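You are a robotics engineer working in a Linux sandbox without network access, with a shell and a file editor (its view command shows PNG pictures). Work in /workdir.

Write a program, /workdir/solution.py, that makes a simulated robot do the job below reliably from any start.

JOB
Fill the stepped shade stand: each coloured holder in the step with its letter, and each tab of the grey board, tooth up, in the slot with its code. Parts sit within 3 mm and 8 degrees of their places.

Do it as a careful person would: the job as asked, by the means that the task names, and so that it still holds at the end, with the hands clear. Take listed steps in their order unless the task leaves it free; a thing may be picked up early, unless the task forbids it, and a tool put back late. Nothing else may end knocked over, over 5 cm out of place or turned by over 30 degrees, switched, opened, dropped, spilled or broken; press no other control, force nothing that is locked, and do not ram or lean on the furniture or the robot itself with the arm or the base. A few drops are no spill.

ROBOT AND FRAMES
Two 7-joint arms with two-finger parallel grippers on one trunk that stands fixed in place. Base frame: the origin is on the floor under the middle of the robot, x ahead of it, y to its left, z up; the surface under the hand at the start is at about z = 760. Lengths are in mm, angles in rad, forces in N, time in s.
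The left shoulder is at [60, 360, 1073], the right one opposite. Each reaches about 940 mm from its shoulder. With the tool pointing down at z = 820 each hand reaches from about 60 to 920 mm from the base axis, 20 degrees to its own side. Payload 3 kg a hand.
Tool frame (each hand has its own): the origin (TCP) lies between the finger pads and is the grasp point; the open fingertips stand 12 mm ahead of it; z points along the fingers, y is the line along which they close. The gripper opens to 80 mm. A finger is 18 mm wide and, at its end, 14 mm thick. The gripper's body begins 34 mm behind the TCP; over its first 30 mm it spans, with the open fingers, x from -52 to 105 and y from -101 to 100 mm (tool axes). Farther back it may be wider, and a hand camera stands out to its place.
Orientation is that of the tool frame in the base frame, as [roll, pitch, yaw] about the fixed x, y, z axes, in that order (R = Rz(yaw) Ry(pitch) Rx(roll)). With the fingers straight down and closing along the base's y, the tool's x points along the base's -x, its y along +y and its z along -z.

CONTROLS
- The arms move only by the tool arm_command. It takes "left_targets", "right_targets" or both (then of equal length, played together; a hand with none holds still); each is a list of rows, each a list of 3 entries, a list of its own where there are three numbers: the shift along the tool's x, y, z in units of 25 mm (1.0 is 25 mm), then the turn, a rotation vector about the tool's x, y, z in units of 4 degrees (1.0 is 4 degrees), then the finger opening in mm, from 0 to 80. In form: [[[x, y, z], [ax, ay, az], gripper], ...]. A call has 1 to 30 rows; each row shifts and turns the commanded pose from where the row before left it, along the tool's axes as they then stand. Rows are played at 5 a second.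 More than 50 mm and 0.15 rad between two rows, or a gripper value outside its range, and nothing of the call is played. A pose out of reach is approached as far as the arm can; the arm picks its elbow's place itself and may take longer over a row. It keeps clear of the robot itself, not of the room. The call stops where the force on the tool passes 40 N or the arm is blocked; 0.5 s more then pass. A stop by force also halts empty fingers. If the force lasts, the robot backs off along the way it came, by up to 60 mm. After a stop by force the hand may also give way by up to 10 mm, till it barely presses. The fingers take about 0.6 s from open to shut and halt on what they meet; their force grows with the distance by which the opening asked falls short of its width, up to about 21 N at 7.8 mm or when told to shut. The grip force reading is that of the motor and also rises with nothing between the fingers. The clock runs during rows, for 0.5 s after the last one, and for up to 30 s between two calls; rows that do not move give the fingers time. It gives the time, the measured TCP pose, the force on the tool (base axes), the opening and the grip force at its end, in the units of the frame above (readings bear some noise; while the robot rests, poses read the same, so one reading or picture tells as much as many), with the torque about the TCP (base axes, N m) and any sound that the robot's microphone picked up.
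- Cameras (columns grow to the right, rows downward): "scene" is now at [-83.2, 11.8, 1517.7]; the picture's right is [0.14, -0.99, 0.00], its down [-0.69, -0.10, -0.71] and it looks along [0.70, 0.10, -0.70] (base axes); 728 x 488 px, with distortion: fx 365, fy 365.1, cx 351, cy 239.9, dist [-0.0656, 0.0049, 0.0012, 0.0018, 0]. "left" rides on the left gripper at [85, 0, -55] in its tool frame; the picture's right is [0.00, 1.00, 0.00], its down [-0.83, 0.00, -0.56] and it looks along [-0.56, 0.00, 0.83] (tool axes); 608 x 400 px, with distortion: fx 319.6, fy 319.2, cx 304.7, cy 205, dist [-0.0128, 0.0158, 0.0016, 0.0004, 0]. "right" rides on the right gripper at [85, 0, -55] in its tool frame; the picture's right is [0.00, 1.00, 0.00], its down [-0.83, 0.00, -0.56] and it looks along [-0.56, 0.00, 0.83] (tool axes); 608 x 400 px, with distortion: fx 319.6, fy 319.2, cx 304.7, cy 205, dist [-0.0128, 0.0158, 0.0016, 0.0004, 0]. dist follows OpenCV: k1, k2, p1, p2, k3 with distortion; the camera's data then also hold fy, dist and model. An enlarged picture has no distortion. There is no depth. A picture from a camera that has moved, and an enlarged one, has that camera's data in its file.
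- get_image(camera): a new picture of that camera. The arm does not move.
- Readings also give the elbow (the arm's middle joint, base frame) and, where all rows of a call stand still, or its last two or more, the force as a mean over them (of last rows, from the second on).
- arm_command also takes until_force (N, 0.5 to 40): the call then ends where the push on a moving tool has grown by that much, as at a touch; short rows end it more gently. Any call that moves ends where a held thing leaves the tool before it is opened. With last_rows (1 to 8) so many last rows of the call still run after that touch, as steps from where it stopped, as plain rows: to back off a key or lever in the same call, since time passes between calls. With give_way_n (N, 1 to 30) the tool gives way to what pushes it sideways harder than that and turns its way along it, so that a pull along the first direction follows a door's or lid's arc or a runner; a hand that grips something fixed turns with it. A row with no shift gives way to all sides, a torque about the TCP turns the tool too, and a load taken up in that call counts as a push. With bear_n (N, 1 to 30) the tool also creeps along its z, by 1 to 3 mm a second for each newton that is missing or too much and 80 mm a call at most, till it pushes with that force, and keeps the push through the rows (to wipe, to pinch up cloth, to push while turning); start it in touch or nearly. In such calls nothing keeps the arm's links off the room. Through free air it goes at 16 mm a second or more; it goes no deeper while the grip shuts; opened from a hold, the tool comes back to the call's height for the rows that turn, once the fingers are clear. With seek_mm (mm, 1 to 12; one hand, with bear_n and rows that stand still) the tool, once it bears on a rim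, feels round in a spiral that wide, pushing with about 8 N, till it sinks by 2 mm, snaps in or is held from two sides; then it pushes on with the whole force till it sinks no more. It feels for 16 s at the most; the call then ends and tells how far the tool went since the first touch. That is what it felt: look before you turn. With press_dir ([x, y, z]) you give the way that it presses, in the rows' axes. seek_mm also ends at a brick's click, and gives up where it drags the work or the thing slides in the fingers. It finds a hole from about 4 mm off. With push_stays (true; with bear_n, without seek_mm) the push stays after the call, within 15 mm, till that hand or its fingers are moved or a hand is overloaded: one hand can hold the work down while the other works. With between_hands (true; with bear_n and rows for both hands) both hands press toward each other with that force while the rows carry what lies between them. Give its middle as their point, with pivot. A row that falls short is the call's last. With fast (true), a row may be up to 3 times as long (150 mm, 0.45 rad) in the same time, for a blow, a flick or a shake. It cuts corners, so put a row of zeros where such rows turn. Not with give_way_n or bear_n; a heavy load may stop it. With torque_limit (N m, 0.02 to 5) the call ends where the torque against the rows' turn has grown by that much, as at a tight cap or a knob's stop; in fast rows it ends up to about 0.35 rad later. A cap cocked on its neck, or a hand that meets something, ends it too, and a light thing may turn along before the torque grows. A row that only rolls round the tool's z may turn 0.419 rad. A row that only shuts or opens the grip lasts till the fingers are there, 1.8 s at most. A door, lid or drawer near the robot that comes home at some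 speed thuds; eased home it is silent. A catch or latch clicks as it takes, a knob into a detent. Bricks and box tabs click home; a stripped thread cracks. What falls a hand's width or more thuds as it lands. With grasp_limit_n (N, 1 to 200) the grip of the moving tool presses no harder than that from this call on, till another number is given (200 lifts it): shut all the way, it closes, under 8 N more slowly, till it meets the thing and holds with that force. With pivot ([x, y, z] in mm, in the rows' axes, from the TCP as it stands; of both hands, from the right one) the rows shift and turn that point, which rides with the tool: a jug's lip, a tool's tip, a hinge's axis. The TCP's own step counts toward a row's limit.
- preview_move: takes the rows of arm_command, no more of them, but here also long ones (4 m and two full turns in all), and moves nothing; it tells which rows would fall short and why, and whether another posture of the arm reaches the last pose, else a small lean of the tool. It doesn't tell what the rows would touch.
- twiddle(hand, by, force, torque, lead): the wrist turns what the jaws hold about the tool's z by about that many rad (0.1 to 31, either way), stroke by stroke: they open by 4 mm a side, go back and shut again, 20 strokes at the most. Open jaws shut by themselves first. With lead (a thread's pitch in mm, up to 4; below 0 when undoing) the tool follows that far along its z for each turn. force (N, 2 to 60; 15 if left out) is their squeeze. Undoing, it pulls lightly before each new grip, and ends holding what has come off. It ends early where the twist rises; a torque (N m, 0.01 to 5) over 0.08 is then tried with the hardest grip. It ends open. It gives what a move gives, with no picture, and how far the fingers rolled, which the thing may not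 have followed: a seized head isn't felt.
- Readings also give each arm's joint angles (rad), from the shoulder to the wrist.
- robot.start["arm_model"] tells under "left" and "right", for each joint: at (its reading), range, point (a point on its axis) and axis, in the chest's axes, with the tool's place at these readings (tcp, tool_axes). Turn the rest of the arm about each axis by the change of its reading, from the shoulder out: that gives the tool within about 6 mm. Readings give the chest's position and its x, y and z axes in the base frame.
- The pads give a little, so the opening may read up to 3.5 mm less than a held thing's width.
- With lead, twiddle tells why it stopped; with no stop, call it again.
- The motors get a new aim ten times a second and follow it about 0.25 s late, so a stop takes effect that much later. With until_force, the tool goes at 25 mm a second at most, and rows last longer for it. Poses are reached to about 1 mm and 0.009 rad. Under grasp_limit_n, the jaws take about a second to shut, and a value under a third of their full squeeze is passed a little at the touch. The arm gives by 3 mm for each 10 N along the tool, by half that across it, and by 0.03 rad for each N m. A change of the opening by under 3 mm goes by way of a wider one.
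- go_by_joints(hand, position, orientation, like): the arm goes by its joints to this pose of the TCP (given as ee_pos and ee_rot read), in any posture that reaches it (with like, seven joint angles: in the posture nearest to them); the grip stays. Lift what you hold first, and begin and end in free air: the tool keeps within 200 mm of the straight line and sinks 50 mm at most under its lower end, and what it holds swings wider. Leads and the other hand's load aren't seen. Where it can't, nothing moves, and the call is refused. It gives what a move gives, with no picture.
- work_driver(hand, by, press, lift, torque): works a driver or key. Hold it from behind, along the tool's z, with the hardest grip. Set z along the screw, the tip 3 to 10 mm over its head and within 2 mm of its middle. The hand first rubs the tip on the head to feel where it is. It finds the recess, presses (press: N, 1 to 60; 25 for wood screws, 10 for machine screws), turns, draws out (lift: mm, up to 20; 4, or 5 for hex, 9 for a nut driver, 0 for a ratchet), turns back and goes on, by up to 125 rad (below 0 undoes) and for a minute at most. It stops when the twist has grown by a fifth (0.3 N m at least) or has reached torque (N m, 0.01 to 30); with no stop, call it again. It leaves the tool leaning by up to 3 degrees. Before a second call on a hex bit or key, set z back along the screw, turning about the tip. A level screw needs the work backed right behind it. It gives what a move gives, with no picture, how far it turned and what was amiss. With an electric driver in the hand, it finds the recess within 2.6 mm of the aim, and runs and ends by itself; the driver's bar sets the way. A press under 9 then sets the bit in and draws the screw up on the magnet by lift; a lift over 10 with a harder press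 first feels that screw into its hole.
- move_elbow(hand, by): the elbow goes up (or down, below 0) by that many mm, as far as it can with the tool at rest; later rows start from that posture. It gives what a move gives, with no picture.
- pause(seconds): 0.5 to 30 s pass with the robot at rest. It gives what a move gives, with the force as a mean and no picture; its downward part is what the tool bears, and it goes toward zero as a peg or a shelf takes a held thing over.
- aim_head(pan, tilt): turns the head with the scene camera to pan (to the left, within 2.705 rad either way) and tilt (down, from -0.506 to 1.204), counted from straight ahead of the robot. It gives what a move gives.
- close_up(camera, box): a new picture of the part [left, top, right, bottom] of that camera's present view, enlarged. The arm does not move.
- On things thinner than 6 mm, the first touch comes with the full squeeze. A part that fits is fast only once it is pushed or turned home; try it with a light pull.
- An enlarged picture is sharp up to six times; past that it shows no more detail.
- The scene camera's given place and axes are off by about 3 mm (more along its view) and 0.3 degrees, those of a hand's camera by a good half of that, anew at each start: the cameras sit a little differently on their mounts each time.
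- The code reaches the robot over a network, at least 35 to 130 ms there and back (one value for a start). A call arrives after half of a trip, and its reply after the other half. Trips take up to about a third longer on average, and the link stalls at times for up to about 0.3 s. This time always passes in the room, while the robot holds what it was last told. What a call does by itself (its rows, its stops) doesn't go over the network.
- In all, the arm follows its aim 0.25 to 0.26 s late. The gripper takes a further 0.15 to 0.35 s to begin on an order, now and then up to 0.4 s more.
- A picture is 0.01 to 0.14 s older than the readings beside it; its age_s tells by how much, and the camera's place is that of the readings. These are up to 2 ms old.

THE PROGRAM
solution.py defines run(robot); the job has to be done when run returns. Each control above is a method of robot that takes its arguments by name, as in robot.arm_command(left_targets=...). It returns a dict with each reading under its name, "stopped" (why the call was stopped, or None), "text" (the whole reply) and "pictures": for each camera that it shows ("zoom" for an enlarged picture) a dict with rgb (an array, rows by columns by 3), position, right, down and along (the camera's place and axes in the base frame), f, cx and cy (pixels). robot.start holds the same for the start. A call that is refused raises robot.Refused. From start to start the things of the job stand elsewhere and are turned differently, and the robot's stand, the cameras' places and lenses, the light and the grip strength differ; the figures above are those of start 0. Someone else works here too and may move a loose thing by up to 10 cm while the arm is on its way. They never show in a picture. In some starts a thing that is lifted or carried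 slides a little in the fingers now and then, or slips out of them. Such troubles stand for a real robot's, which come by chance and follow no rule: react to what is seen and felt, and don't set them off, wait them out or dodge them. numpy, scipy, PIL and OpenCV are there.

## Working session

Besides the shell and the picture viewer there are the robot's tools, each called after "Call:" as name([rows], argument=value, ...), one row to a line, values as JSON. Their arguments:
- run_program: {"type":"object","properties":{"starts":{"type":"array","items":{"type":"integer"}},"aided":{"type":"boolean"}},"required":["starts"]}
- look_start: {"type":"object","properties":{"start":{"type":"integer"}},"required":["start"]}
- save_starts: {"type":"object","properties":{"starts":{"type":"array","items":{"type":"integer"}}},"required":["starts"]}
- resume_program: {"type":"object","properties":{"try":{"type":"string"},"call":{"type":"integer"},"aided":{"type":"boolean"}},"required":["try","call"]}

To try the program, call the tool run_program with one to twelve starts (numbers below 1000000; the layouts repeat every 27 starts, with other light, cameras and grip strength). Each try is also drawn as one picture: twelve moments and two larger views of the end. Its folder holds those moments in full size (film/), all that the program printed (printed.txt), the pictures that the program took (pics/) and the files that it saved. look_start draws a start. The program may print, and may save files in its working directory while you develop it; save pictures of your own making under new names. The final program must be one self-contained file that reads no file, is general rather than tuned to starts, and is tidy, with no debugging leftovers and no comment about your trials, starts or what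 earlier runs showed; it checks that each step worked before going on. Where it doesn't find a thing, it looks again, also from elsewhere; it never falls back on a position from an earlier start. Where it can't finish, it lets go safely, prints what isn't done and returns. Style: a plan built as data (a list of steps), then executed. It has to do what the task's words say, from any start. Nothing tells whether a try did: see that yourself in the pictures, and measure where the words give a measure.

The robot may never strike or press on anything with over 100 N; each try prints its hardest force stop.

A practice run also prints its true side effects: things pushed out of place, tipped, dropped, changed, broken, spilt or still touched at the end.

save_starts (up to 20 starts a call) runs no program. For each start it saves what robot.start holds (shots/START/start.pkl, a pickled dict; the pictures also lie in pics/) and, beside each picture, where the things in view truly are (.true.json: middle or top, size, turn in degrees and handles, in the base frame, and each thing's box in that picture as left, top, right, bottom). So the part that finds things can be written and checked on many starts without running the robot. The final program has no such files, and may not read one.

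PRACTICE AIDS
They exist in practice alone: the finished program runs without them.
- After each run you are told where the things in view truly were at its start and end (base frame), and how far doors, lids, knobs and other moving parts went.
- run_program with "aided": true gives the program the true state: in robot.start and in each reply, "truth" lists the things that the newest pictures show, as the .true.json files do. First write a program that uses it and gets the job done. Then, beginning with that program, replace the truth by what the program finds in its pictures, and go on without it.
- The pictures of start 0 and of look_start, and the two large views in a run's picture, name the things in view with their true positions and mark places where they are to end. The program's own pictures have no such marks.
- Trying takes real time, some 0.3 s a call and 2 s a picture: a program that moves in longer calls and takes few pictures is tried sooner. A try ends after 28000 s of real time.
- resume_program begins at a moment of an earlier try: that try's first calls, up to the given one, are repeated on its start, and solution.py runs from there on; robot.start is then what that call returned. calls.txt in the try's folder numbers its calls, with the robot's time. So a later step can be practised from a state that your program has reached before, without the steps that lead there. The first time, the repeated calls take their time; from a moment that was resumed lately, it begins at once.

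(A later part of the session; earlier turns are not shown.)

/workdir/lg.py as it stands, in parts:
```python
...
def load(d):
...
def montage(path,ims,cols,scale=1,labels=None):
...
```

Call:
run_program(starts=[0,2,8,25], aided=true)

```text
start 0: the program crashed; ended at 461 s after 206 calls; force stops 0; side effects: none; picture: runs/012_start0/film.png
truly, at the start (base frame, mm): sample tab middle [648.0, 252.0, 794.0], turned -90.0 degrees; sample tab middle [700.0, 286.0, 794.0], turned -90.0 degrees; sample tab middle [648.0, 2.0, 794.0], turned -90.0 degrees; sample tab middle [700.0, -32.0, 794.0], turned -90.0 degrees; tab holder middle [636.0, -125.0, 772.0], turned -14.0 degrees; sample tab middle [648.0, -66.0, 794.0], turned -90.0 degrees; sample tab middle [700.0, 218.0, 794.0], turned -90.0 degrees; sample tab middle [700.0, -66.0, 794.0], turned -90.0 degrees; sample tab middle [648.0, 286.0, 794.0], turned -90.0 degrees; tab holder middle [560.0, 320.0, 777.0], turned 135.0 degrees; sample tab middle [700.0, 2.0, 794.0], turned -90.0 degrees; sample tab middle [648.0, -32.0, 794.0], turned -90.0 degrees; sample tab middle [648.0, 218.0, 794.0], turned -90.0 degrees; sample tab middle [700.0, 252.0, 794.0], turned -90.0 degrees; tab holder middle [565.0, 110.0, 778.0], turned -90.0 degrees; pink flask lid middle [688.0, -243.0, 975.0], turned -90.0 degrees
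truly, at the end (base frame, mm): sample tab middle [640.0, 148.0, 814.0], turned -90.0 degrees; sample tab middle [700.0, 286.0, 794.0], turned -90.0 degrees; sample tab middle [640.0, 98.0, 814.0], turned -90.0 degrees; sample tab middle [700.0, -32.0, 794.0], turned -90.0 degrees; tab holder middle [634.0, 110.0, 788.0], turned -90.0 degrees; sample tab middle [648.0, -66.0, 794.0], turned -90.0 degrees; sample tab middle [700.0, 218.0, 794.0], turned -90.0 degrees; sample tab middle [700.0, -66.0, 794.0], turned -90.0 degrees; sample tab middle [648.0, 286.0, 794.0], turned -90.0 degrees; tab holder middle [672.0, 110.0, 799.0], turned -90.0 degrees; sample tab middle [700.0, 2.0, 794.0], turned -90.0 degrees; sample tab middle [648.0, -32.0, 794.0], turned -90.0 degrees; sample tab middle [648.0, 218.0, 794.0], turned -90.0 degrees; sample tab middle [700.0, 252.0, 794.0], turned -90.0 degrees; tab holder middle [710.0, 110.0, 810.0], turned -90.0 degrees; lamp button middle [707.0, 500.0, 1302.0], slid to -0.0 (shut 0.0, open 3.0)
truly, parts that move: lamp head turns from 0 (shut) to 35 (open) degrees: -0 at the start, -0 to -0 on the way, -0 at the end; powder jar lid turns from 0 (shut) to 170 (open) degrees: 128 at the start, 128 to 128 on the way, 128 at the end; lamp button slides from 0 (shut) to 3 (open) mm: -0 at the start, -0 to -0 on the way, -0 at the end
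on(job, *step.arguments)
    ~~~~~~~~~~~^^^^^^^^^^^^^^^^^^^^^^
  File "solution.py", line 1460, in install_tab
    self.install(self.tabs[code])
    ~~~~~~~~~~~~^^^^^^^^^^^^^^^^^
  File "solution.py", line 1451, in install
    self.pick(arm, part, grip)
    ~~~~~~~~~^^^^^^^^^^^^^^^^^
  File "solution.py", line 1323, in pick
    self.travel(arm, raised(part.levelled() @ grip, HOVER), part.taking_opening)
    ~~~~~~~~~~~^^^^^^^^^^^^^^^^^^^^^^^^^^^^^^^^^^^^^^^^^^^^^^^^^^^^^^^^^^^^^^^^^
  File "solution.py", line 1192, in travel
    self.park()
    ~~~~~~~~~^^
  File "solution.py", line 1213, in park
    self.travel(self.busy_arm, self.parking_place(self.busy_arm))
    ~~~~~~~~~~~^^^^^^^^^^^^^^^^^^^^^^^^^^^^^^^^^^^^^^^^^^^^^^^^^^
  File "solution.py", line 1209, in travel
    arm.move(frames, wait=1)
    ~~~~~~~~^^^^^^^^^^^^^^^^
  File "solution.py", line 885, in move
    stopped = self.play(goals, **options)
  File "solution.py", line 874, in play
    reply = self.robot.arm_command(**{self.side + "_targets": list(rows)}, **options)
  File "solution.py", line 1524, in call
    r = getattr(s._r, name)(**kw)
           ~~~~~~~~~~~~^^
Refused: 80.1 is not a number from 0 to 80

During handling of the above exception, another exception occurred:

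Traceback (most recent call last):
  File "solution.py", line 1540, in run
    _run(_DEV)
    ~~~~^^^^^^
  File "solution.py", line 1496, in run
    if not attempt(job, step):
           ~~~~~~~^^^^^^^^^^^
  File "solution.py", line 1487, in attempt
    job.recover()
    ~~~~~~~~~~~^^
  File "solution.py", line 1379, in recover
    arm.play([raised(arm.aim, 30)], pace=15)
    ~~~~~~~~^^^^^^^^^^^^^^^^^^^^^^^^^^^^^^^^
  File "solution.py", line 874, in play
    reply = self.robot.arm_command(**{self.side + "_targets": list(rows)}, **options)
  File "solution.py", line 1524, in call
    r = getattr(s._r, name)(**kw)
Refused: 80.1 is not a number from 0 to 80

start 2: the program crashed; ended at 76 s after 40 calls; force stops 0; side effects: none; picture: runs/012_start2/film.png
truly, at the start (base frame, mm): sample tab middle [698.0, 152.0, 794.0], turned -90.0 degrees; sample tab middle [750.0, 186.0, 794.0], turned -90.0 degrees; sample tab middle [698.0, -98.0, 794.0], turned -90.0 degrees; sample tab middle [750.0, -132.0, 794.0], turned -90.0 degrees; tab holder middle [619.0, -159.0, 778.0], turned -105.0 degrees; sample tab middle [698.0, -166.0, 794.0], turned -90.0 degrees; sample tab middle [750.0, 118.0, 794.0], turned -90.0 degrees; sample tab middle [750.0, -166.0, 794.0], turned -90.0 degrees; sample tab middle [698.0, 186.0, 794.0], turned -90.0 degrees; tab holder middle [645.0, 235.0, 776.0], turned 74.0 degrees; sample tab middle [750.0, -98.0, 794.0], turned -90.0 degrees; sample tab middle [698.0, -132.0, 794.0], turned -90.0 degrees; sample tab middle [698.0, 118.0, 794.0], turned -90.0 degrees; sample tab middle [750.0, 152.0, 794.0], turned -90.0 degrees; tab holder middle [595.0, 44.0, 778.0], turned -94.0 degrees; pink flask lid middle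 [738.0, -343.0, 975.0], turned -90.0 degrees
truly, at the end (base frame, mm): sample tab middle [698.0, 152.0, 794.0], turned -90.0 degrees; sample tab middle [750.0, 186.0, 794.0], turned -90.0 degrees; sample tab middle [698.0, -98.0, 794.0], turned -90.0 degrees; sample tab middle [750.0, -132.0, 794.0], turned -90.0 degrees; tab holder middle [619.0, -159.0, 778.0], turned -105.0 degrees; sample tab middle [698.0, -166.0, 794.0], turned -90.0 degrees; sample tab middle [750.0, 118.0, 794.0], turned -90.0 degrees; sample tab middle [750.0, -166.0, 794.0], turned -90.0 degrees; sample tab middle [698.0, 186.0, 794.0], turned -90.0 degrees; tab holder middle [645.0, 235.0, 776.0], turned 74.0 degrees; sample tab middle [750.0, -98.0, 794.0], turned -90.0 degrees; sample tab middle [698.0, -132.0, 794.0], turned -90.0 degrees; sample tab middle [698.0, 118.0, 794.0], turned -90.0 degrees; sample tab middle [750.0, 152.0, 794.0], turned -90.0 degrees; tab holder middle [595.0, 44.0, 778.0], turned -94.0 degrees; shade stand middle [722.0, 10.0, 785.0], turned -90.0 degrees
truly, parts that move: lamp head turns from 0 (shut) to 35 (open) degrees: -0 at the start, -0 to -0 on the way, -0 at the end; powder jar lid turns from 0 (shut) to 170 (open) degrees: 128 at the start, 128 to 128 on the way, 128 at the end
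ws = [self.watch_from(arm, look, stand) for arm in self.arms[::-1] for look in CALIBRATION]
             ~~~~~~~~~~~~~~~^^^^^^^^^^^^^^^^^^
  File "solution.py", line 1246, in watch_from
    return self.watch(place(self.board, target), [eye - target], points, [arm], look[2])
           ~~~~~~~~~~^^^^^^^^^^^^^^^^^^^^^^^^^^^^^^^^^^^^^^^^^^^^^^^^^^^^^^^^^^^^^^^^^^^
  File "solution.py", line 1236, in watch
    self.travel(arm, tool, opening=80.0)
    ~~~~~~~~~~~^^^^^^^^^^^^^^^^^^^^^^^^^
  File "solution.py", line 1192, in travel
    self.park()
    ~~~~~~~~~^^
  File "solution.py", line 1213, in park
    self.travel(self.busy_arm, self.parking_place(self.busy_arm))
    ~~~~~~~~~~~^^^^^^^^^^^^^^^^^^^^^^^^^^^^^^^^^^^^^^^^^^^^^^^^^^
  File "solution.py", line 1209, in travel
    arm.move(frames, wait=1)
    ~~~~~~~~^^^^^^^^^^^^^^^^
  File "solution.py", line 885, in move
    stopped = self.play(goals, **options)
  File "solution.py", line 874, in play
    reply = self.robot.arm_command(**{self.side + "_targets": list(rows)}, **options)
  File "solution.py", line 1524, in call
    r = getattr(s._r, name)(**kw)
           ~~~~~~~~~~~~^^
Refused: 80.1 is not a number from 0 to 80

During handling of the above exception, another exception occurred:

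Traceback (most recent call last):
  File "solution.py", line 1540, in run
    _run(_DEV)
    ~~~~^^^^^^
  File "solution.py", line 1496, in run
    if not attempt(job, step):
           ~~~~~~~^^^^^^^^^^^
  File "solution.py", line 1487, in attempt
    job.recover()
    ~~~~~~~~~~~^^
  File "solution.py", line 1379, in recover
    arm.play([raised(arm.aim, 30)], pace=15)
    ~~~~~~~~^^^^^^^^^^^^^^^^^^^^^^^^^^^^^^^^
  File "solution.py", line 874, in play
    reply = self.robot.arm_command(**{self.side + "_targets": list(rows)}, **options)
  File "solution.py", line 1524, in call
    r = getattr(s._r, name)(**kw)
Refused: 80.1 is not a number from 0 to 80

start 8: the program crashed; ended at 82 s after 40 calls; force stops 0; side effects: none; picture: runs/012_start8/film.png
truly, at the start (base frame, mm): sample tab middle [648.0, 52.0, 794.0], turned -90.0 degrees; sample tab middle [700.0, 86.0, 794.0], turned -90.0 degrees; sample tab middle [648.0, -198.0, 794.0], turned -90.0 degrees; sample tab middle [700.0, -232.0, 794.0], turned -90.0 degrees; tab holder middle [554.0, -160.0, 778.0], turned -80.0 degrees; sample tab middle [648.0, -266.0, 794.0], turned -90.0 degrees; sample tab middle [700.0, 18.0, 794.0], turned -90.0 degrees; sample tab middle [700.0, -266.0, 794.0], turned -90.0 degrees; sample tab middle [648.0, 86.0, 794.0], turned -90.0 degrees; tab holder middle [719.0, 218.0, 772.0], turned 92.0 degrees; sample tab middle [700.0, -198.0, 794.0], turned -90.0 degrees; sample tab middle [648.0, -232.0, 794.0], turned -90.0 degrees; sample tab middle [648.0, 18.0, 794.0], turned -90.0 degrees; sample tab middle [700.0, 52.0, 794.0], turned -90.0 degrees; tab holder middle [757.0, -15.0, 775.0], turned 88.0 degrees; lamp head middle [723.0,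 340.0, 1257.0], turned to -0.0 degrees (shut 0.0, open 35.0)
truly, at the end (base frame, mm): sample tab middle [648.0, 52.0, 794.0], turned -90.0 degrees; sample tab middle [700.0, 86.0, 794.0], turned -90.0 degrees; sample tab middle [648.0, -198.0, 794.0], turned -90.0 degrees; sample tab middle [700.0, -232.0, 794.0], turned -90.0 degrees; tab holder middle [554.0, -160.0, 778.0], turned -80.0 degrees; sample tab middle [648.0, -266.0, 794.0], turned -90.0 degrees; sample tab middle [700.0, 18.0, 794.0], turned -90.0 degrees; sample tab middle [648.0, 86.0, 794.0], turned -90.0 degrees; tab holder middle [719.0, 218.0, 772.0], turned 92.0 degrees; sample tab middle [700.0, -198.0, 794.0], turned -90.0 degrees; sample tab middle [648.0, -232.0, 794.0], turned -90.0 degrees; sample tab middle [648.0, 18.0, 794.0], turned -90.0 degrees; sample tab middle [700.0, 52.0, 794.0], turned -90.0 degrees; tab holder middle [757.0, -15.0, 775.0], turned 88.0 degrees; shade stand middle [672.0, -90.0, 785.0], turned -90.0 degrees; shade board middle [640.0, -90.0, 769.0], turned -90.0 degrees
truly, parts that move: lamp head turns from 0 (shut) to 35 (open) degrees: -0 at the start, -0 to -0 on the way, -0 at the end; powder jar lid turns from 0 (shut) to 170 (open) degrees: 128 at the start, 128 to 128 on the way, 128 at the end
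ws = [self.watch_from(arm, look, stand) for arm in self.arms[::-1] for look in CALIBRATION]
             ~~~~~~~~~~~~~~~^^^^^^^^^^^^^^^^^^
  File "solution.py", line 1246, in watch_from
    return self.watch(place(self.board, target), [eye - target], points, [arm], look[2])
           ~~~~~~~~~~^^^^^^^^^^^^^^^^^^^^^^^^^^^^^^^^^^^^^^^^^^^^^^^^^^^^^^^^^^^^^^^^^^^
  File "solution.py", line 1236, in watch
    self.travel(arm, tool, opening=80.0)
    ~~~~~~~~~~~^^^^^^^^^^^^^^^^^^^^^^^^^
  File "solution.py", line 1192, in travel
    self.park()
    ~~~~~~~~~^^
  File "solution.py", line 1213, in park
    self.travel(self.busy_arm, self.parking_place(self.busy_arm))
    ~~~~~~~~~~~^^^^^^^^^^^^^^^^^^^^^^^^^^^^^^^^^^^^^^^^^^^^^^^^^^
  File "solution.py", line 1209, in travel
    arm.move(frames, wait=1)
    ~~~~~~~~^^^^^^^^^^^^^^^^
  File "solution.py", line 885, in move
    stopped = self.play(goals, **options)
  File "solution.py", line 874, in play
    reply = self.robot.arm_command(**{self.side + "_targets": list(rows)}, **options)
  File "solution.py", line 1524, in call
    r = getattr(s._r, name)(**kw)
           ~~~~~~~~~~~~^^
Refused: 80.2 is not a number from 0 to 80

During handling of the above exception, another exception occurred:

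Traceback (most recent call last):
  File "solution.py", line 1540, in run
    _run(_DEV)
    ~~~~^^^^^^
  File "solution.py", line 1496, in run
    if not attempt(job, step):
           ~~~~~~~^^^^^^^^^^^
  File "solution.py", line 1487, in attempt
    job.recover()
    ~~~~~~~~~~~^^
  File "solution.py", line 1379, in recover
    arm.play([raised(arm.aim, 30)], pace=15)
    ~~~~~~~~^^^^^^^^^^^^^^^^^^^^^^^^^^^^^^^^
  File "solution.py", line 874, in play
    reply = self.robot.arm_command(**{self.side + "_targets": list(rows)}, **options)
  File "solution.py", line 1524, in call
    r = getattr(s._r, name)(**kw)
Refused: 80.2 is not a number from 0 to 80

start 25: the program crashed; ended at 459 s after 171 calls; force stops 0; side effects: none; picture: runs/012_start25/film.png
truly, at the start (base frame, mm): sample tab middle [648.0, 152.0, 794.0], turned -90.0 degrees; sample tab middle [700.0, 186.0, 794.0], turned -90.0 degrees; sample tab middle [648.0, -98.0, 794.0], turned -90.0 degrees; sample tab middle [700.0, -132.0, 794.0], turned -90.0 degrees; tab holder middle [580.0, -290.0, 772.0], turned -167.0 degrees; sample tab middle [648.0, -166.0, 794.0], turned -90.0 degrees; sample tab middle [700.0, 118.0, 794.0], turned -90.0 degrees; sample tab middle [700.0, -166.0, 794.0], turned -90.0 degrees; sample tab middle [648.0, 186.0, 794.0], turned -90.0 degrees; tab holder middle [599.0, 145.0, 778.0], turned 116.0 degrees; sample tab middle [700.0, -98.0, 794.0], turned -90.0 degrees; sample tab middle [648.0, -132.0, 794.0], turned -90.0 degrees; sample tab middle [648.0, 118.0, 794.0], turned -90.0 degrees; sample tab middle [700.0, 152.0, 794.0], turned -90.0 degrees; tab holder middle [585.0, -3.0, 778.0], turned 95.0 degrees; pink flask lid middle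 [688.0, -343.0, 975.0], turned -90.0 degrees
truly, at the end (base frame, mm): sample tab middle [648.0, 152.0, 794.0], turned -90.0 degrees; sample tab middle [700.0, 186.0, 794.0], turned -90.0 degrees; sample tab middle [648.0, -98.0, 794.0], turned -90.0 degrees; sample tab middle [700.0, -132.0, 794.0], turned -90.0 degrees; tab holder middle [580.0, -290.0, 772.0], turned -167.0 degrees; sample tab middle [700.0, 118.0, 794.0], turned -90.0 degrees; sample tab middle [648.0, 186.0, 794.0], turned -90.0 degrees; tab holder middle [676.0, 8.0, 802.0], turned -88.0 degrees; sample tab middle [700.0, -98.0, 794.0], turned -90.0 degrees; sample tab middle [648.0, -132.0, 794.0], turned -90.0 degrees; sample tab middle [648.0, 118.0, 794.0], turned -90.0 degrees; sample tab middle [700.0, 152.0, 794.0], turned -90.0 degrees; tab holder middle [714.0, 10.0, 810.0], turned -87.0 degrees; blue spatula middle [764.0, 115.0, 762.0], turned 87.0 degrees; shade stand middle [676.0, 8.0, 785.0], turned -88.0 degrees; shade board middle [640.0, 10.0, 769.0], turned -90.0 degrees
truly, parts that move: powder jar lid turns from 0 (shut) to 170 (open) degrees: 128 at the start, 128 to 128 on the way, 128 at the end
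^^^^^^^^^^^^^^^
  File "solution.py", line 1267, in search_views
    yield self.watch_from(arm, look)
          ~~~~~~~~~~~~~~~^^^^^^^^^^^
  File "solution.py", line 1246, in watch_from
    return self.watch(place(self.board, target), [eye - target], points, [arm], look[2])
           ~~~~~~~~~~^^^^^^^^^^^^^^^^^^^^^^^^^^^^^^^^^^^^^^^^^^^^^^^^^^^^^^^^^^^^^^^^^^^
  File "solution.py", line 1236, in watch
    self.travel(arm, tool, opening=80.0)
    ~~~~~~~~~~~^^^^^^^^^^^^^^^^^^^^^^^^^
  File "solution.py", line 1192, in travel
    self.park()
    ~~~~~~~~~^^
  File "solution.py", line 1213, in park
    self.travel(self.busy_arm, self.parking_place(self.busy_arm))
    ~~~~~~~~~~~^^^^^^^^^^^^^^^^^^^^^^^^^^^^^^^^^^^^^^^^^^^^^^^^^^
  File "solution.py", line 1209, in travel
    arm.move(frames, wait=1)
    ~~~~~~~~^^^^^^^^^^^^^^^^
  File "solution.py", line 885, in move
    stopped = self.play(goals, **options)
  File "solution.py", line 874, in play
    reply = self.robot.arm_command(**{self.side + "_targets": list(rows)}, **options)
  File "solution.py", line 1524, in call
    r = getattr(s._r, name)(**kw)
           ~~~~~~~~~~~~^^
Refused: 80.1 is not a number from 0 to 80

During handling of the above exception, another exception occurred:

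Traceback (most recent call last):
  File "solution.py", line 1540, in run
    _run(_DEV)
    ~~~~^^^^^^
  File "solution.py", line 1496, in run
    if not attempt(job, step):
           ~~~~~~~^^^^^^^^^^^
  File "solution.py", line 1487, in attempt
    job.recover()
    ~~~~~~~~~~~^^
  File "solution.py", line 1379, in recover
    arm.play([raised(arm.aim, 30)], pace=15)
    ~~~~~~~~^^^^^^^^^^^^^^^^^^^^^^^^^^^^^^^^
  File "solution.py", line 874, in play
    reply = self.robot.arm_command(**{self.side + "_targets": list(rows)}, **options)
  File "solution.py", line 1524, in call
    r = getattr(s._r, name)(**kw)
Refused: 80.1 is not a number from 0 to 80
```

```bash
cd /workdir; cut -c1-210 runs/012_start0/notes.txt | grep -v "watch" ; echo; cut -c1-210 runs/012_start25/notes.txt | grep -v "watch"
```

```text
[0 t0.0] STEP clear the view
[2 t6.6] STEP find the stand
[4 t6.6] STEP map the desk
[15 t25.7] detour 333.86 184.42
[28 t51.6] map None
[28 t51.6] STEP calibrate the hand cameras
[38 t75.2] detour 476.23 312.91
[50 t112.6] calibrated 8 0.15 [1.49, -1.93, 0.26, -0.0, -0.0, -0.0, 0.21, 1.2, -2.53, 0.0, 0.0, 0.01, -1.03, 1.65, 1.64, 0.0, -0.0, 0.0]
[50 t112.6] board [639.98, 110.15, 766.25] -0.12 ['A', 'B', 'C']
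[50 t112.6] STEP read the tabs
[55 t130.8] codes ['C3', 'A1', 'B4', 'B2', 'C4', 'A2', 'A3', 'C2', 'B1', 'C1', 'A4', 'B3'] [0.84, 0.87, 0.82, 0.85, 0.85, 0.86, 0.88, 0.85, 0.78, 0.82, 0.86, 0.8] True
[55 t130.8] STEP find holder A
[58 t138.2] detour 320.59 316.54
[60 t142.6] rests [0.91, 0.6, 0.5, 0.49, 0.36, 0.27, 0.17, 0.13, 0.13, 0.11, 0.1, 0.07]
[60 t142.6] search holder A 1.0 [633.98, -120.85, 778.0] 0.91 [634.67, -125.31, 775.28] [0.29, 3.88, 75.86]
[60 t142.6] STEP find holder B
[60 t142.6] detour 319.04 314.33
[62 t165.4] detour 400.0 842.61
[64 t172.9] rests [0.17, 0.16, 0.13, 0.12, 0.12, 0.11, 0.08, 0.04, 0.02, 0.02, 0.01, -0.03]
[64 t172.9] search holder B 0.35 [942.98, -387.85, 778.0] 0.13 [1002.24, -351.79, 781.39] [-79.55, -60.86, -82.6]
[64 t172.9] detour 778.84 592.45
[67 t209.1] rests [0.88, 0.61, 0.49, 0.4, 0.31, 0.26, 0.17, 0.12, 0.1, 0.08, 0.07, 0.03]
[67 t209.1] search holder B 0.34 [555.98, 314.15, 778.0] 0.87 [560.55, 319.87, 778.64] [-4.81, -6.87, -134.9]
[67 t209.1] STEP find holder C
[67 t209.1] detour 402.64 263.08
[73 t244.8] rests [0.91, 0.64, 0.56, 0.55, 0.42, 0.35, 0.16, 0.15, 0.12, 0.11, 0.1, 0.07]
[73 t244.8] search holder C 0.99 [570.98, 113.15, 778.0] 0.91 [566.91, 110.24, 777.61] [-0.49, -6.71, -0.29]
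[73 t244.8] STEP seat holder A
[73 t244.8] leg holder A [np.int32(0), 1] left 154 6.69 [0.0, 20.0, 28.92] [0.0, -0.26, -0.97]
[75 t269.1] hover holder A 0.89 [0.71, 0.0, -1.43] [0.42, -3.35, -0.02]
[81 t277.3] gripped holder A 23.8 [0.67, 0.42, -0.41] [0.3, 0.3, -1.2]
[87 t290.7] held holder A 23.8 0.87 [-0.16, 0.15, -0.51] [0.07, -0.06, 0.12]
[92 t295.9] settled [0.58, -0.19, 0.57] 0.1
[93 t297.0] entered None [0.23, -0.05, 3.21] [0.7, 0.1, 0.9] 23.8
[98 t305.6] inspect holder A 0.88 [-5.52, -0.08, 10.06] [-0.57, -0.34, -0.36] moved [0.43, 0.67]
[98 t305.6] STEP seat holder B
[98 t305.6] leg holder B [np.int32(0), 1] left 112 3.75 [0.0, 0.0, 28.92] [0.0, -0.26, -0.97]
[100 t309.8] hover holder B 0.83 [0.06, 0.41, -1.08] [-1.21, -2.29, -0.43]
[106 t318.0] gripped holder B 24.1 [-0.07, -0.43, 0.08] [0.4, -0.7, 0.2]
[110 t325.5] held holder B 24.1 0.93 [1.29, -0.05, 0.12] [-0.04, -2.44, 0.06]
[115 t330.5] settled [-0.26, 0.19, 0.2] 0.32
[116 t331.7] entered None [0.14, 0.09, 3.8] [0.4, 0.2, -1.2] 24.1
[120 t340.9] inspect holder B 0.89 [32.14, -0.38, 21.33] [-1.14, 0.02, -0.38] moved [0.39, 1.16]
[120 t340.9] STEP seat holder C
[120 t340.9] leg holder C [np.int32(0), 1] left 52 4.34 [0.0, 20.0, 27.0] [0.0, -0.0, -1.0]
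[122 t344.9] hover holder C 0.71 [-0.83, 0.43, 1.91] [0.97, 0.49, 0.27]
[128 t353.0] gripped holder C 23.8 [-0.43, 0.01, -0.71] [-0.1, -0.1, -0.1]
[133 t357.6] held holder C 23.9 0.87 [-0.3, -1.27, -0.43] [-0.79, 0.26, -0.52]
[138 t362.5] settled [-0.74, 0.18, -0.07] 0.6
[139 t363.7] entered None [0.24, -0.27, 4.17] [-1.3, -0.6, 0.8] 23.9
[144 t371.3] inspect holder C 0.9 [70.12, -0.34, 32.29] [-1.17, -0.91, -0.58] moved [0.31, 1.52]
[144 t371.3] STEP insert tab A1
[144 t371.3] leg tab A1 [np.int32(0), 1] left 8 3.01 [0.0, 0.0, 37.5] [0.0, -0.0, -1.0]
[146 t375.2] hover tab A1 0.98 [-0.08, 2.52, 2.65] [0.5, -0.03, 0.89]
[152 t382.9] gripped tab A1 2.4 [-0.04, 0.26, 0.64] [-1.2, 0.5, 0.3]
[156 t386.8] held tab A1 2.4 0.95 [0.3, 0.05, 0.42] [0.01, -0.18, 0.38]
[159 t389.8] settled [0.24, -0.13, -0.14] 0.34
[160 t391.5] entered None [-0.26, 0.17, 3.56] [0.3, -0.1, -0.6] 2.4
[165 t399.4] inspect tab A1 0.98 [-0.16, 37.08, 20.35] [-0.08, 2.74, -0.36] moved [1.11, 3.11]
[165 t399.4] STEP insert tab A2
[165 t399.4] TROUBLE insert tab A2 no hand has room to take tab A2 or to put it in
[166 t401.1] TROUBLE insert tab A2 no hand has room to take tab A2 or to put it in
[167 t402.5] TROUBLE insert tab A2 no hand has room to take tab A2 or to put it in
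[168 t403.9] STEP insert tab A3
[168 t403.9] leg tab A3 [np.int32(0), 1] right 23 9.75 [0.0, 0.0, 38.25] [0.0, -0.26, -0.97]
[169 t407.8] detour 491.84 391.84
[172 t416.5] hover tab A3 0.95 [3.01, -0.6, -3.58] [-0.38, -0.69, -1.02]
[177 t423.6] gripped tab A3 2.5 [-0.19, 0.23, 0.08] [-0.2, -0.2, 0.4]
[180 t426.6] detour 132.5 132.5
[182 t429.4] held tab A3 2.5 0.82 [-0.65, 0.37, 0.55] [0.27, 0.09, -0.13]
[187 t435.2] settled [0.47, 0.19, -0.59] 0.39
[188 t437.0] entered None [-0.83, 0.29, 1.81] [0.4, 0.0, -0.5] 2.5
[192 t444.0] inspect tab A3 0.99 [-0.08, -12.35, 19.56] [-0.23, 0.57, 0.06] moved [0.66, 1.06]
[192 t444.0] STEP insert tab A4
[192 t444.0] TROUBLE insert tab A4 no hand has room to take tab A4 or to put it in
[193 t445.7] TROUBLE insert tab A4 no hand has room to take tab A4 or to put it in
[194 t447.1] TROUBLE insert tab A4 no hand has room to take tab A4 or to put it in
[195 t448.4] STEP insert tab B1
[195 t448.4] TROUBLE insert tab B1 no hand has room to take tab B1 or to put it in
[196 t449.7] TROUBLE insert tab B1 no hand has room to take tab B1 or to put it in
[197 t451.0] TROUBLE insert tab B1 no hand has room to take tab B1 or to put it in
[198 t452.4] STEP insert tab B2
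[198 t452.4] TROUBLE insert tab B2 no hand has room to take tab B2 or to put it in
[199 t453.8] TROUBLE insert tab B2 no hand has room to take tab B2 or to put it in
[200 t455.2] TROUBLE insert tab B2 no hand has room to take tab B2 or to put it in
[201 t456.5] STEP insert tab B3
[201 t456.5] TROUBLE insert tab B3 no hand has room to take tab B3 or to put it in
[202 t458.0] TROUBLE insert tab B3 no hand has room to take tab B3 or to put it in
[203 t459.1] TROUBLE insert tab B3 no hand has room to take tab B3 or to put it in
[204 t460.2] STEP insert tab B4
[204 t460.2] leg tab B4 [np.int32(0), 1] left 8 3.58 [0.0, 0.0, 37.5] [0.0, -0.0, -1.0]
[204 t460.2] detour 500.0 413.84
[205 t460.2] TROUBLE insert tab B4 80.1 is not a number from 0 to 80
[206 t460.2] END cpu 142.43 wall 809.52

[0 t0.0] STEP clear the view
[2 t5.8] STEP find the stand
[5 t5.8] STEP map the desk
[17 t26.8] detour 482.44 184.49
[31 t54.5] map None
[31 t54.5] STEP calibrate the hand cameras
[41 t84.4] detour 258.24 50.0
[53 t120.4] calibrated 8 0.18 [0.34, -3.45, -0.56, -0.0, 0.0, -0.0, -0.06, -0.37, 0.37, -0.0, 0.0, -0.0, -0.53, 0.63, 1.7, -0.0, 0.0, 0.0]
[53 t120.4] board [640.05, 9.92, 765.45] -0.04 ['A', 'B', 'C']
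[53 t120.4] STEP read the tabs
[58 t138.8] codes ['C3', 'A1', 'B4', 'B2', 'C4', 'A2', 'A3', 'C2', 'B1', 'C1', 'A4', 'B3'] [0.6, 0.79, 0.78, 0.81, 0.82, 0.85, 0.87, 0.83, 0.81, 0.81, 0.83, 0.81] True
[58 t138.8] STEP find holder A
[61 t146.9] detour 125.47 92.68
[63 t153.1] rests [0.86, 0.62, 0.54, 0.54, 0.27, 0.22, 0.21, 0.19, 0.13, 0.12, 0.12, 0.09]
[63 t153.1] search holder A 0.99 [577.05, -284.08, 778.0] 0.86 [579.82, -289.59, 773.99] [-2.79, 0.67, -76.94]
[63 t153.1] STEP find holder B
[63 t153.1] detour 125.41 50.0
[66 t182.9] detour 100.0 50.0
[68 t187.8] rests [0.88, 0.61, 0.56, 0.37, 0.25, 0.21, 0.15, 0.14, 0.13, 0.13, 0.1, 0.02]
[68 t187.8] search holder B 0.98 [604.05, 144.92, 778.0] 0.88 [598.78, 145.16, 777.68] [-0.6, -1.01, -153.92]
[68 t187.8] STEP find holder C
[68 t187.8] detour 100.0 50.0
[71 t215.7] detour 150.0 50.0
[73 t220.7] rests [0.92, 0.55, 0.53, 0.52, 0.44, 0.28, 0.15, 0.14, 0.14, 0.13, 0.07, 0.01]
[73 t220.7] search holder C 1.0 [589.05, 0.92, 778.0] 0.93 [585.38, -3.1, 777.22] [0.1, -2.65, -175.16]
[73 t220.7] STEP seat holder A
[73 t220.7] TROUBLE seat holder A no hand has room to take holder A or to put it in
[74 t243.4] TROUBLE seat holder A no hand has room to take holder A or to put it in
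[75 t245.6] TROUBLE seat holder A no hand has room to take holder A or to put it in
[76 t247.8] STEP seat holder B
[76 t247.8] leg holder B [np.int32(0), 1] right 76 5.95 [0.0, -37.0, 28.92] [0.0, 0.26, -0.97]
[76 t247.8] detour 100.0 50.0
[77 t254.2] detour 252.43 91.57
[80 t262.0] hover holder B 0.78 [0.15, -0.43, -1.85] [-0.7, -0.51, -0.03]
[86 t270.2] gripped holder B 23.2 [0.33, -0.34, -0.32] [-0.3, 0.1, 0.2]
[91 t280.0] held holder B 23.2 0.94 [-0.32, -0.08, 2.2] [-1.35, 0.24, 0.04]
[96 t285.2] settled [-0.25, -0.83, 0.0] 0.32
[97 t286.4] entered None [-0.4, 0.02, 4.08] [-0.4, 0.7, 2.3] 23.2
[101 t296.1] inspect holder B 0.88 [35.7, -1.65, 21.07] [-0.78, -0.37, 2.04] moved [3.91, 2.26]
[101 t296.1] leg holder B [np.int32(0), 1] right 114 5.0 [0.0, 0.0, 29.5] [0.0, 0.0, -1.0]
[103 t300.0] hover holder B 0.86 [-0.42, 0.0, 0.76] [0.38, 0.71, 0.29]
[109 t307.9] gripped holder B 23.6 [-0.06, -0.25, 0.26] [0.0, -1.0, 0.5]
[113 t311.3] held holder B 23.6 0.89 [0.2, 0.09, 0.11] [0.48, 0.04, -0.02]
[118 t316.4] settled [0.76, -0.44, -0.36] 0.22
[119 t317.7] entered stopped in row 3 (right hand): the force on the tool changed by as much as was asked; the commanded pose now lies on the row's line, as far along as the tool got [0.36, 0.16, 6.94] [-1.1, 0
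[120 t318.4] TROUBLE seat holder B holder B does not go in
[122 t320.9] detour 335.14 91.3
[127 t333.5] rests [0.59, 0.52, 0.4, 0.4, 0.36, 0.25, 0.22, 0.18, 0.14, 0.03, 0.03, 0.0]
[127 t333.5] search holder B 0.87 [706.05, 9.92, 778.0] 0.56 [681.09, 7.06, 776.66] [0.51, 2.93, 2.26]
[129 t346.2] rests [0.59, 0.57, 0.5, 0.5, 0.31, 0.28, 0.26, 0.25, 0.19, 0.18, 0.11, 0.07]
[129 t346.2] search holder B 0.3 [685.05, 66.92, 778.0] 0.53 [691.07, 6.58, 775.02] [125.25, 4.32, -125.54]
[133 t362.5] rests [0.5, 0.43, 0.41, 0.35, 0.28, 0.26, 0.19, 0.13, 0.03, 0.02, -0.02, -0.03]
[133 t362.5] search holder B 0.86 [700.05, -23.08, 778.0] 0.57 [681.15, 10.47, 787.5] [-1.8, -3.15, 1.67]
[135 t378.3] rests [0.61, 0.55, 0.47, 0.47, 0.44, 0.25, 0.25, 0.22, 0.19, 0.0, 0.0, -0.06]
[135 t378.3] search holder B 0.41 [691.05, 36.92, 778.0] 0.63 [681.94, 6.66, 776.79] [-1.79, 8.17, 1.75]
[135 t378.3] TROUBLE seat holder B no hand has room to take holder B or to put it in
[136 t387.7] TROUBLE seat holder B no hand has room to take holder B or to put it in
[137 t390.0] STEP seat holder C
[137 t390.0] leg holder C [np.int32(0), 1] left 130 6.17 [0.0, -20.0, 29.89] [0.0, -0.5, -0.87]
[139 t392.8] hover holder C 0.83 [-0.12, -0.03, 0.09] [0.82, -0.77, 0.26]
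[145 t400.7] gripped holder C 23.4 [0.7, 0.55, -0.92] [0.0, -0.4, 0.6]
[147 t402.8] detour 92.09 2.01
[150 t411.2] held holder C 23.4 0.91 [-1.0, 0.18, -0.35] [-0.63, 0.3, -0.23]
[155 t416.2] settled [-0.05, 0.01, 0.69] 0.44
[156 t417.5] entered stopped in row 3 (left hand): the force on the tool changed by as much as was asked; the commanded pose now lies on the row's line, as far along as the tool got [0.85, 0.11, 5.49] [0.3, 0.3
[157 t418.2] TROUBLE seat holder C holder C does not go in
[159 t420.8] detour 344.79 50.0
[162 t431.4] detour 173.15 91.39
[165 t441.3] rests [0.0, 0.0, 0.0, 0.0, 0.0, 0.0, 0.0, 0.0, 0.0, 0.0, 0.0, 0.0]
[165 t441.3] search holder C 0.89 [763.05, 6.92, 778.0] 0.0 [709.05, 9.92, 775.0] [0.0, 0.0, 0.0]
[167 t446.6] rests [0.5, 0.39, 0.32, 0.32, 0.32, 0.3, 0.24, 0.24, 0.22, 0.0, 0.0, -0.04]
[167 t446.6] search holder C 0.54 [748.05, 144.92, 778.0] 0.5 [722.12, 18.9, 774.94] [2.07, -95.81, 1.72]
[169 t452.8] rests [0.53, 0.5, 0.5, 0.47, 0.44, 0.35, 0.31, 0.3, 0.3, 0.3, 0.18, 0.1]
[169 t452.8] search holder C 0.48 [754.05, 66.92, 778.0] 0.51 [722.99, -13.02, 777.81] [-120.56, -2.35, -131.4]
[169 t452.8] detour 294.76 91.96
[170 t452.8] TROUBLE seat holder C 80.1 is not a number from 0 to 80
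[171 t452.8] END cpu 172.35 wall 809.6
```

```bash
cd /workdir && cat > hm.py <<'EOF'
import sys,glob,numpy as np,cv2,lg
def draw(H):
    H=H[20:-15,25:-25]
    im=cv2.applyColorMap(np.uint8(np.clip(H,0,255)),cv2.COLORMAP_TURBO)[:,:,::-1].copy();im[H==0]=0
    im=cv2.resize(im,None,fx=4,fy=4,interpolation=cv2.INTER_NEAREST)
    def px(x,y): return (int(((y+618)/6-25)*4+2),int(((x-60+396)/6-20)*4+2))
    cv2.rectangle(im,px(-100,-205),px(100,205),(255,255,255));cv2.circle(im,px(48,-353),25,(255,255,255))
    for x in (8,60):
        for y in (108,142,176): cv2.circle(im,px(x,y),2,(255,255,255));cv2.circle(im,px(x,-y),2,(255,255,255))
    return im[::-1,::-1]
if __name__=='__main__':
    lg.montage('v/a.png',[draw(np.load(d+'/heights.npy')) for d in sys.argv[1:]],2,1.0,sys.argv[1:])
EOF
python3 hm.py runs/012_start{0,2,8,25}; cp v/a.png v/b.png; python3 lg.py runs/012_start0 4 0.62 5:29; grep watch runs/012_start0/notes.txt | head -20
```

```text
[4 t6.6] watch left [607.62, 512.01, 766.0] 8.04 [480.28, 585.94, 1042.61] -32.98 1.85
[6 t11.6] watch left [667.91, 382.14, 766.0] 6.02 [496.57, 389.66, 1047.2] -0.59 4.25
[9 t15.5] watch left [707.93, 372.23, 766.0] 7.04 [643.39, 284.19, 1041.06] 23.24 13.87
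[11 t18.8] watch left [747.9, 382.32, 766.0] 7.67 [733.37, 313.72, 1034.41] -260.69 13.47
[13 t23.1] watch left [778.21, 242.38, 766.0] 7.49 [781.77, 182.41, 1032.95] 85.46 13.42
[15 t25.7] watch right [609.37, -287.99, 766.0] 8.04 [482.43, -362.59, 1042.62] 33.05 1.75
[20 t39.6] watch right [669.08, -157.86, 766.0] 6.02 [497.79, -166.28, 1047.2] 0.66 4.29
[22 t42.6] watch right [709.06, -147.77, 766.0] 7.04 [644.09, -60.14, 1041.09] -23.19 13.77
[24 t45.5] watch right [749.08, -157.68, 766.0] 8.27 [754.46, -87.47, 1034.33] -71.45 13.74
[26 t49.0] watch right [778.78, -17.62, 766.0] 10.19 [741.48, 42.96, 1034.43] -81.83 13.76
[28 t51.6] watch right [670.49, 112.15, 788.0] 1.66 [631.91, 119.44, 931.9] 28.72 12.09
[30 t60.6] watch right [670.49, 112.15, 788.0] 0.1 [647.21, 65.46, 928.56] -260.21 12.66
[32 t65.0] watch right [670.49, 112.15, 788.0] 2.14 [633.89, 162.86, 922.01] -202.93 41.76
[35 t70.1] watch right [670.49, 112.15, 788.0] 3.15 [679.25, 117.16, 921.57] -205.0 14.95
[37 t73.1] watch left [670.49, 112.15, 788.0] 3.64 [626.04, 96.4, 929.51] -42.57 19.3
[42 t89.7] watch left [670.49, 112.15, 788.0] 0.3 [646.88, 158.76, 928.53] -99.7 12.76
[44 t93.7] watch left [670.49, 112.15, 788.0] 1.82 [675.89, 113.69, 935.78] 82.51 19.64
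[47 t101.9] watch left [670.49, 112.15, 788.0] 1.86 [701.22, 118.72, 931.97] -170.41 6.35
[50 t112.6] watch left [674.25, 252.09, 794.76] 0.48 [615.71, 242.08, 912.77] -11.09 12.93
[53 t126.7] watch left [673.67, -31.91, 794.81] 0.48 [615.13, -41.92, 912.82] -11.09 12.93
```

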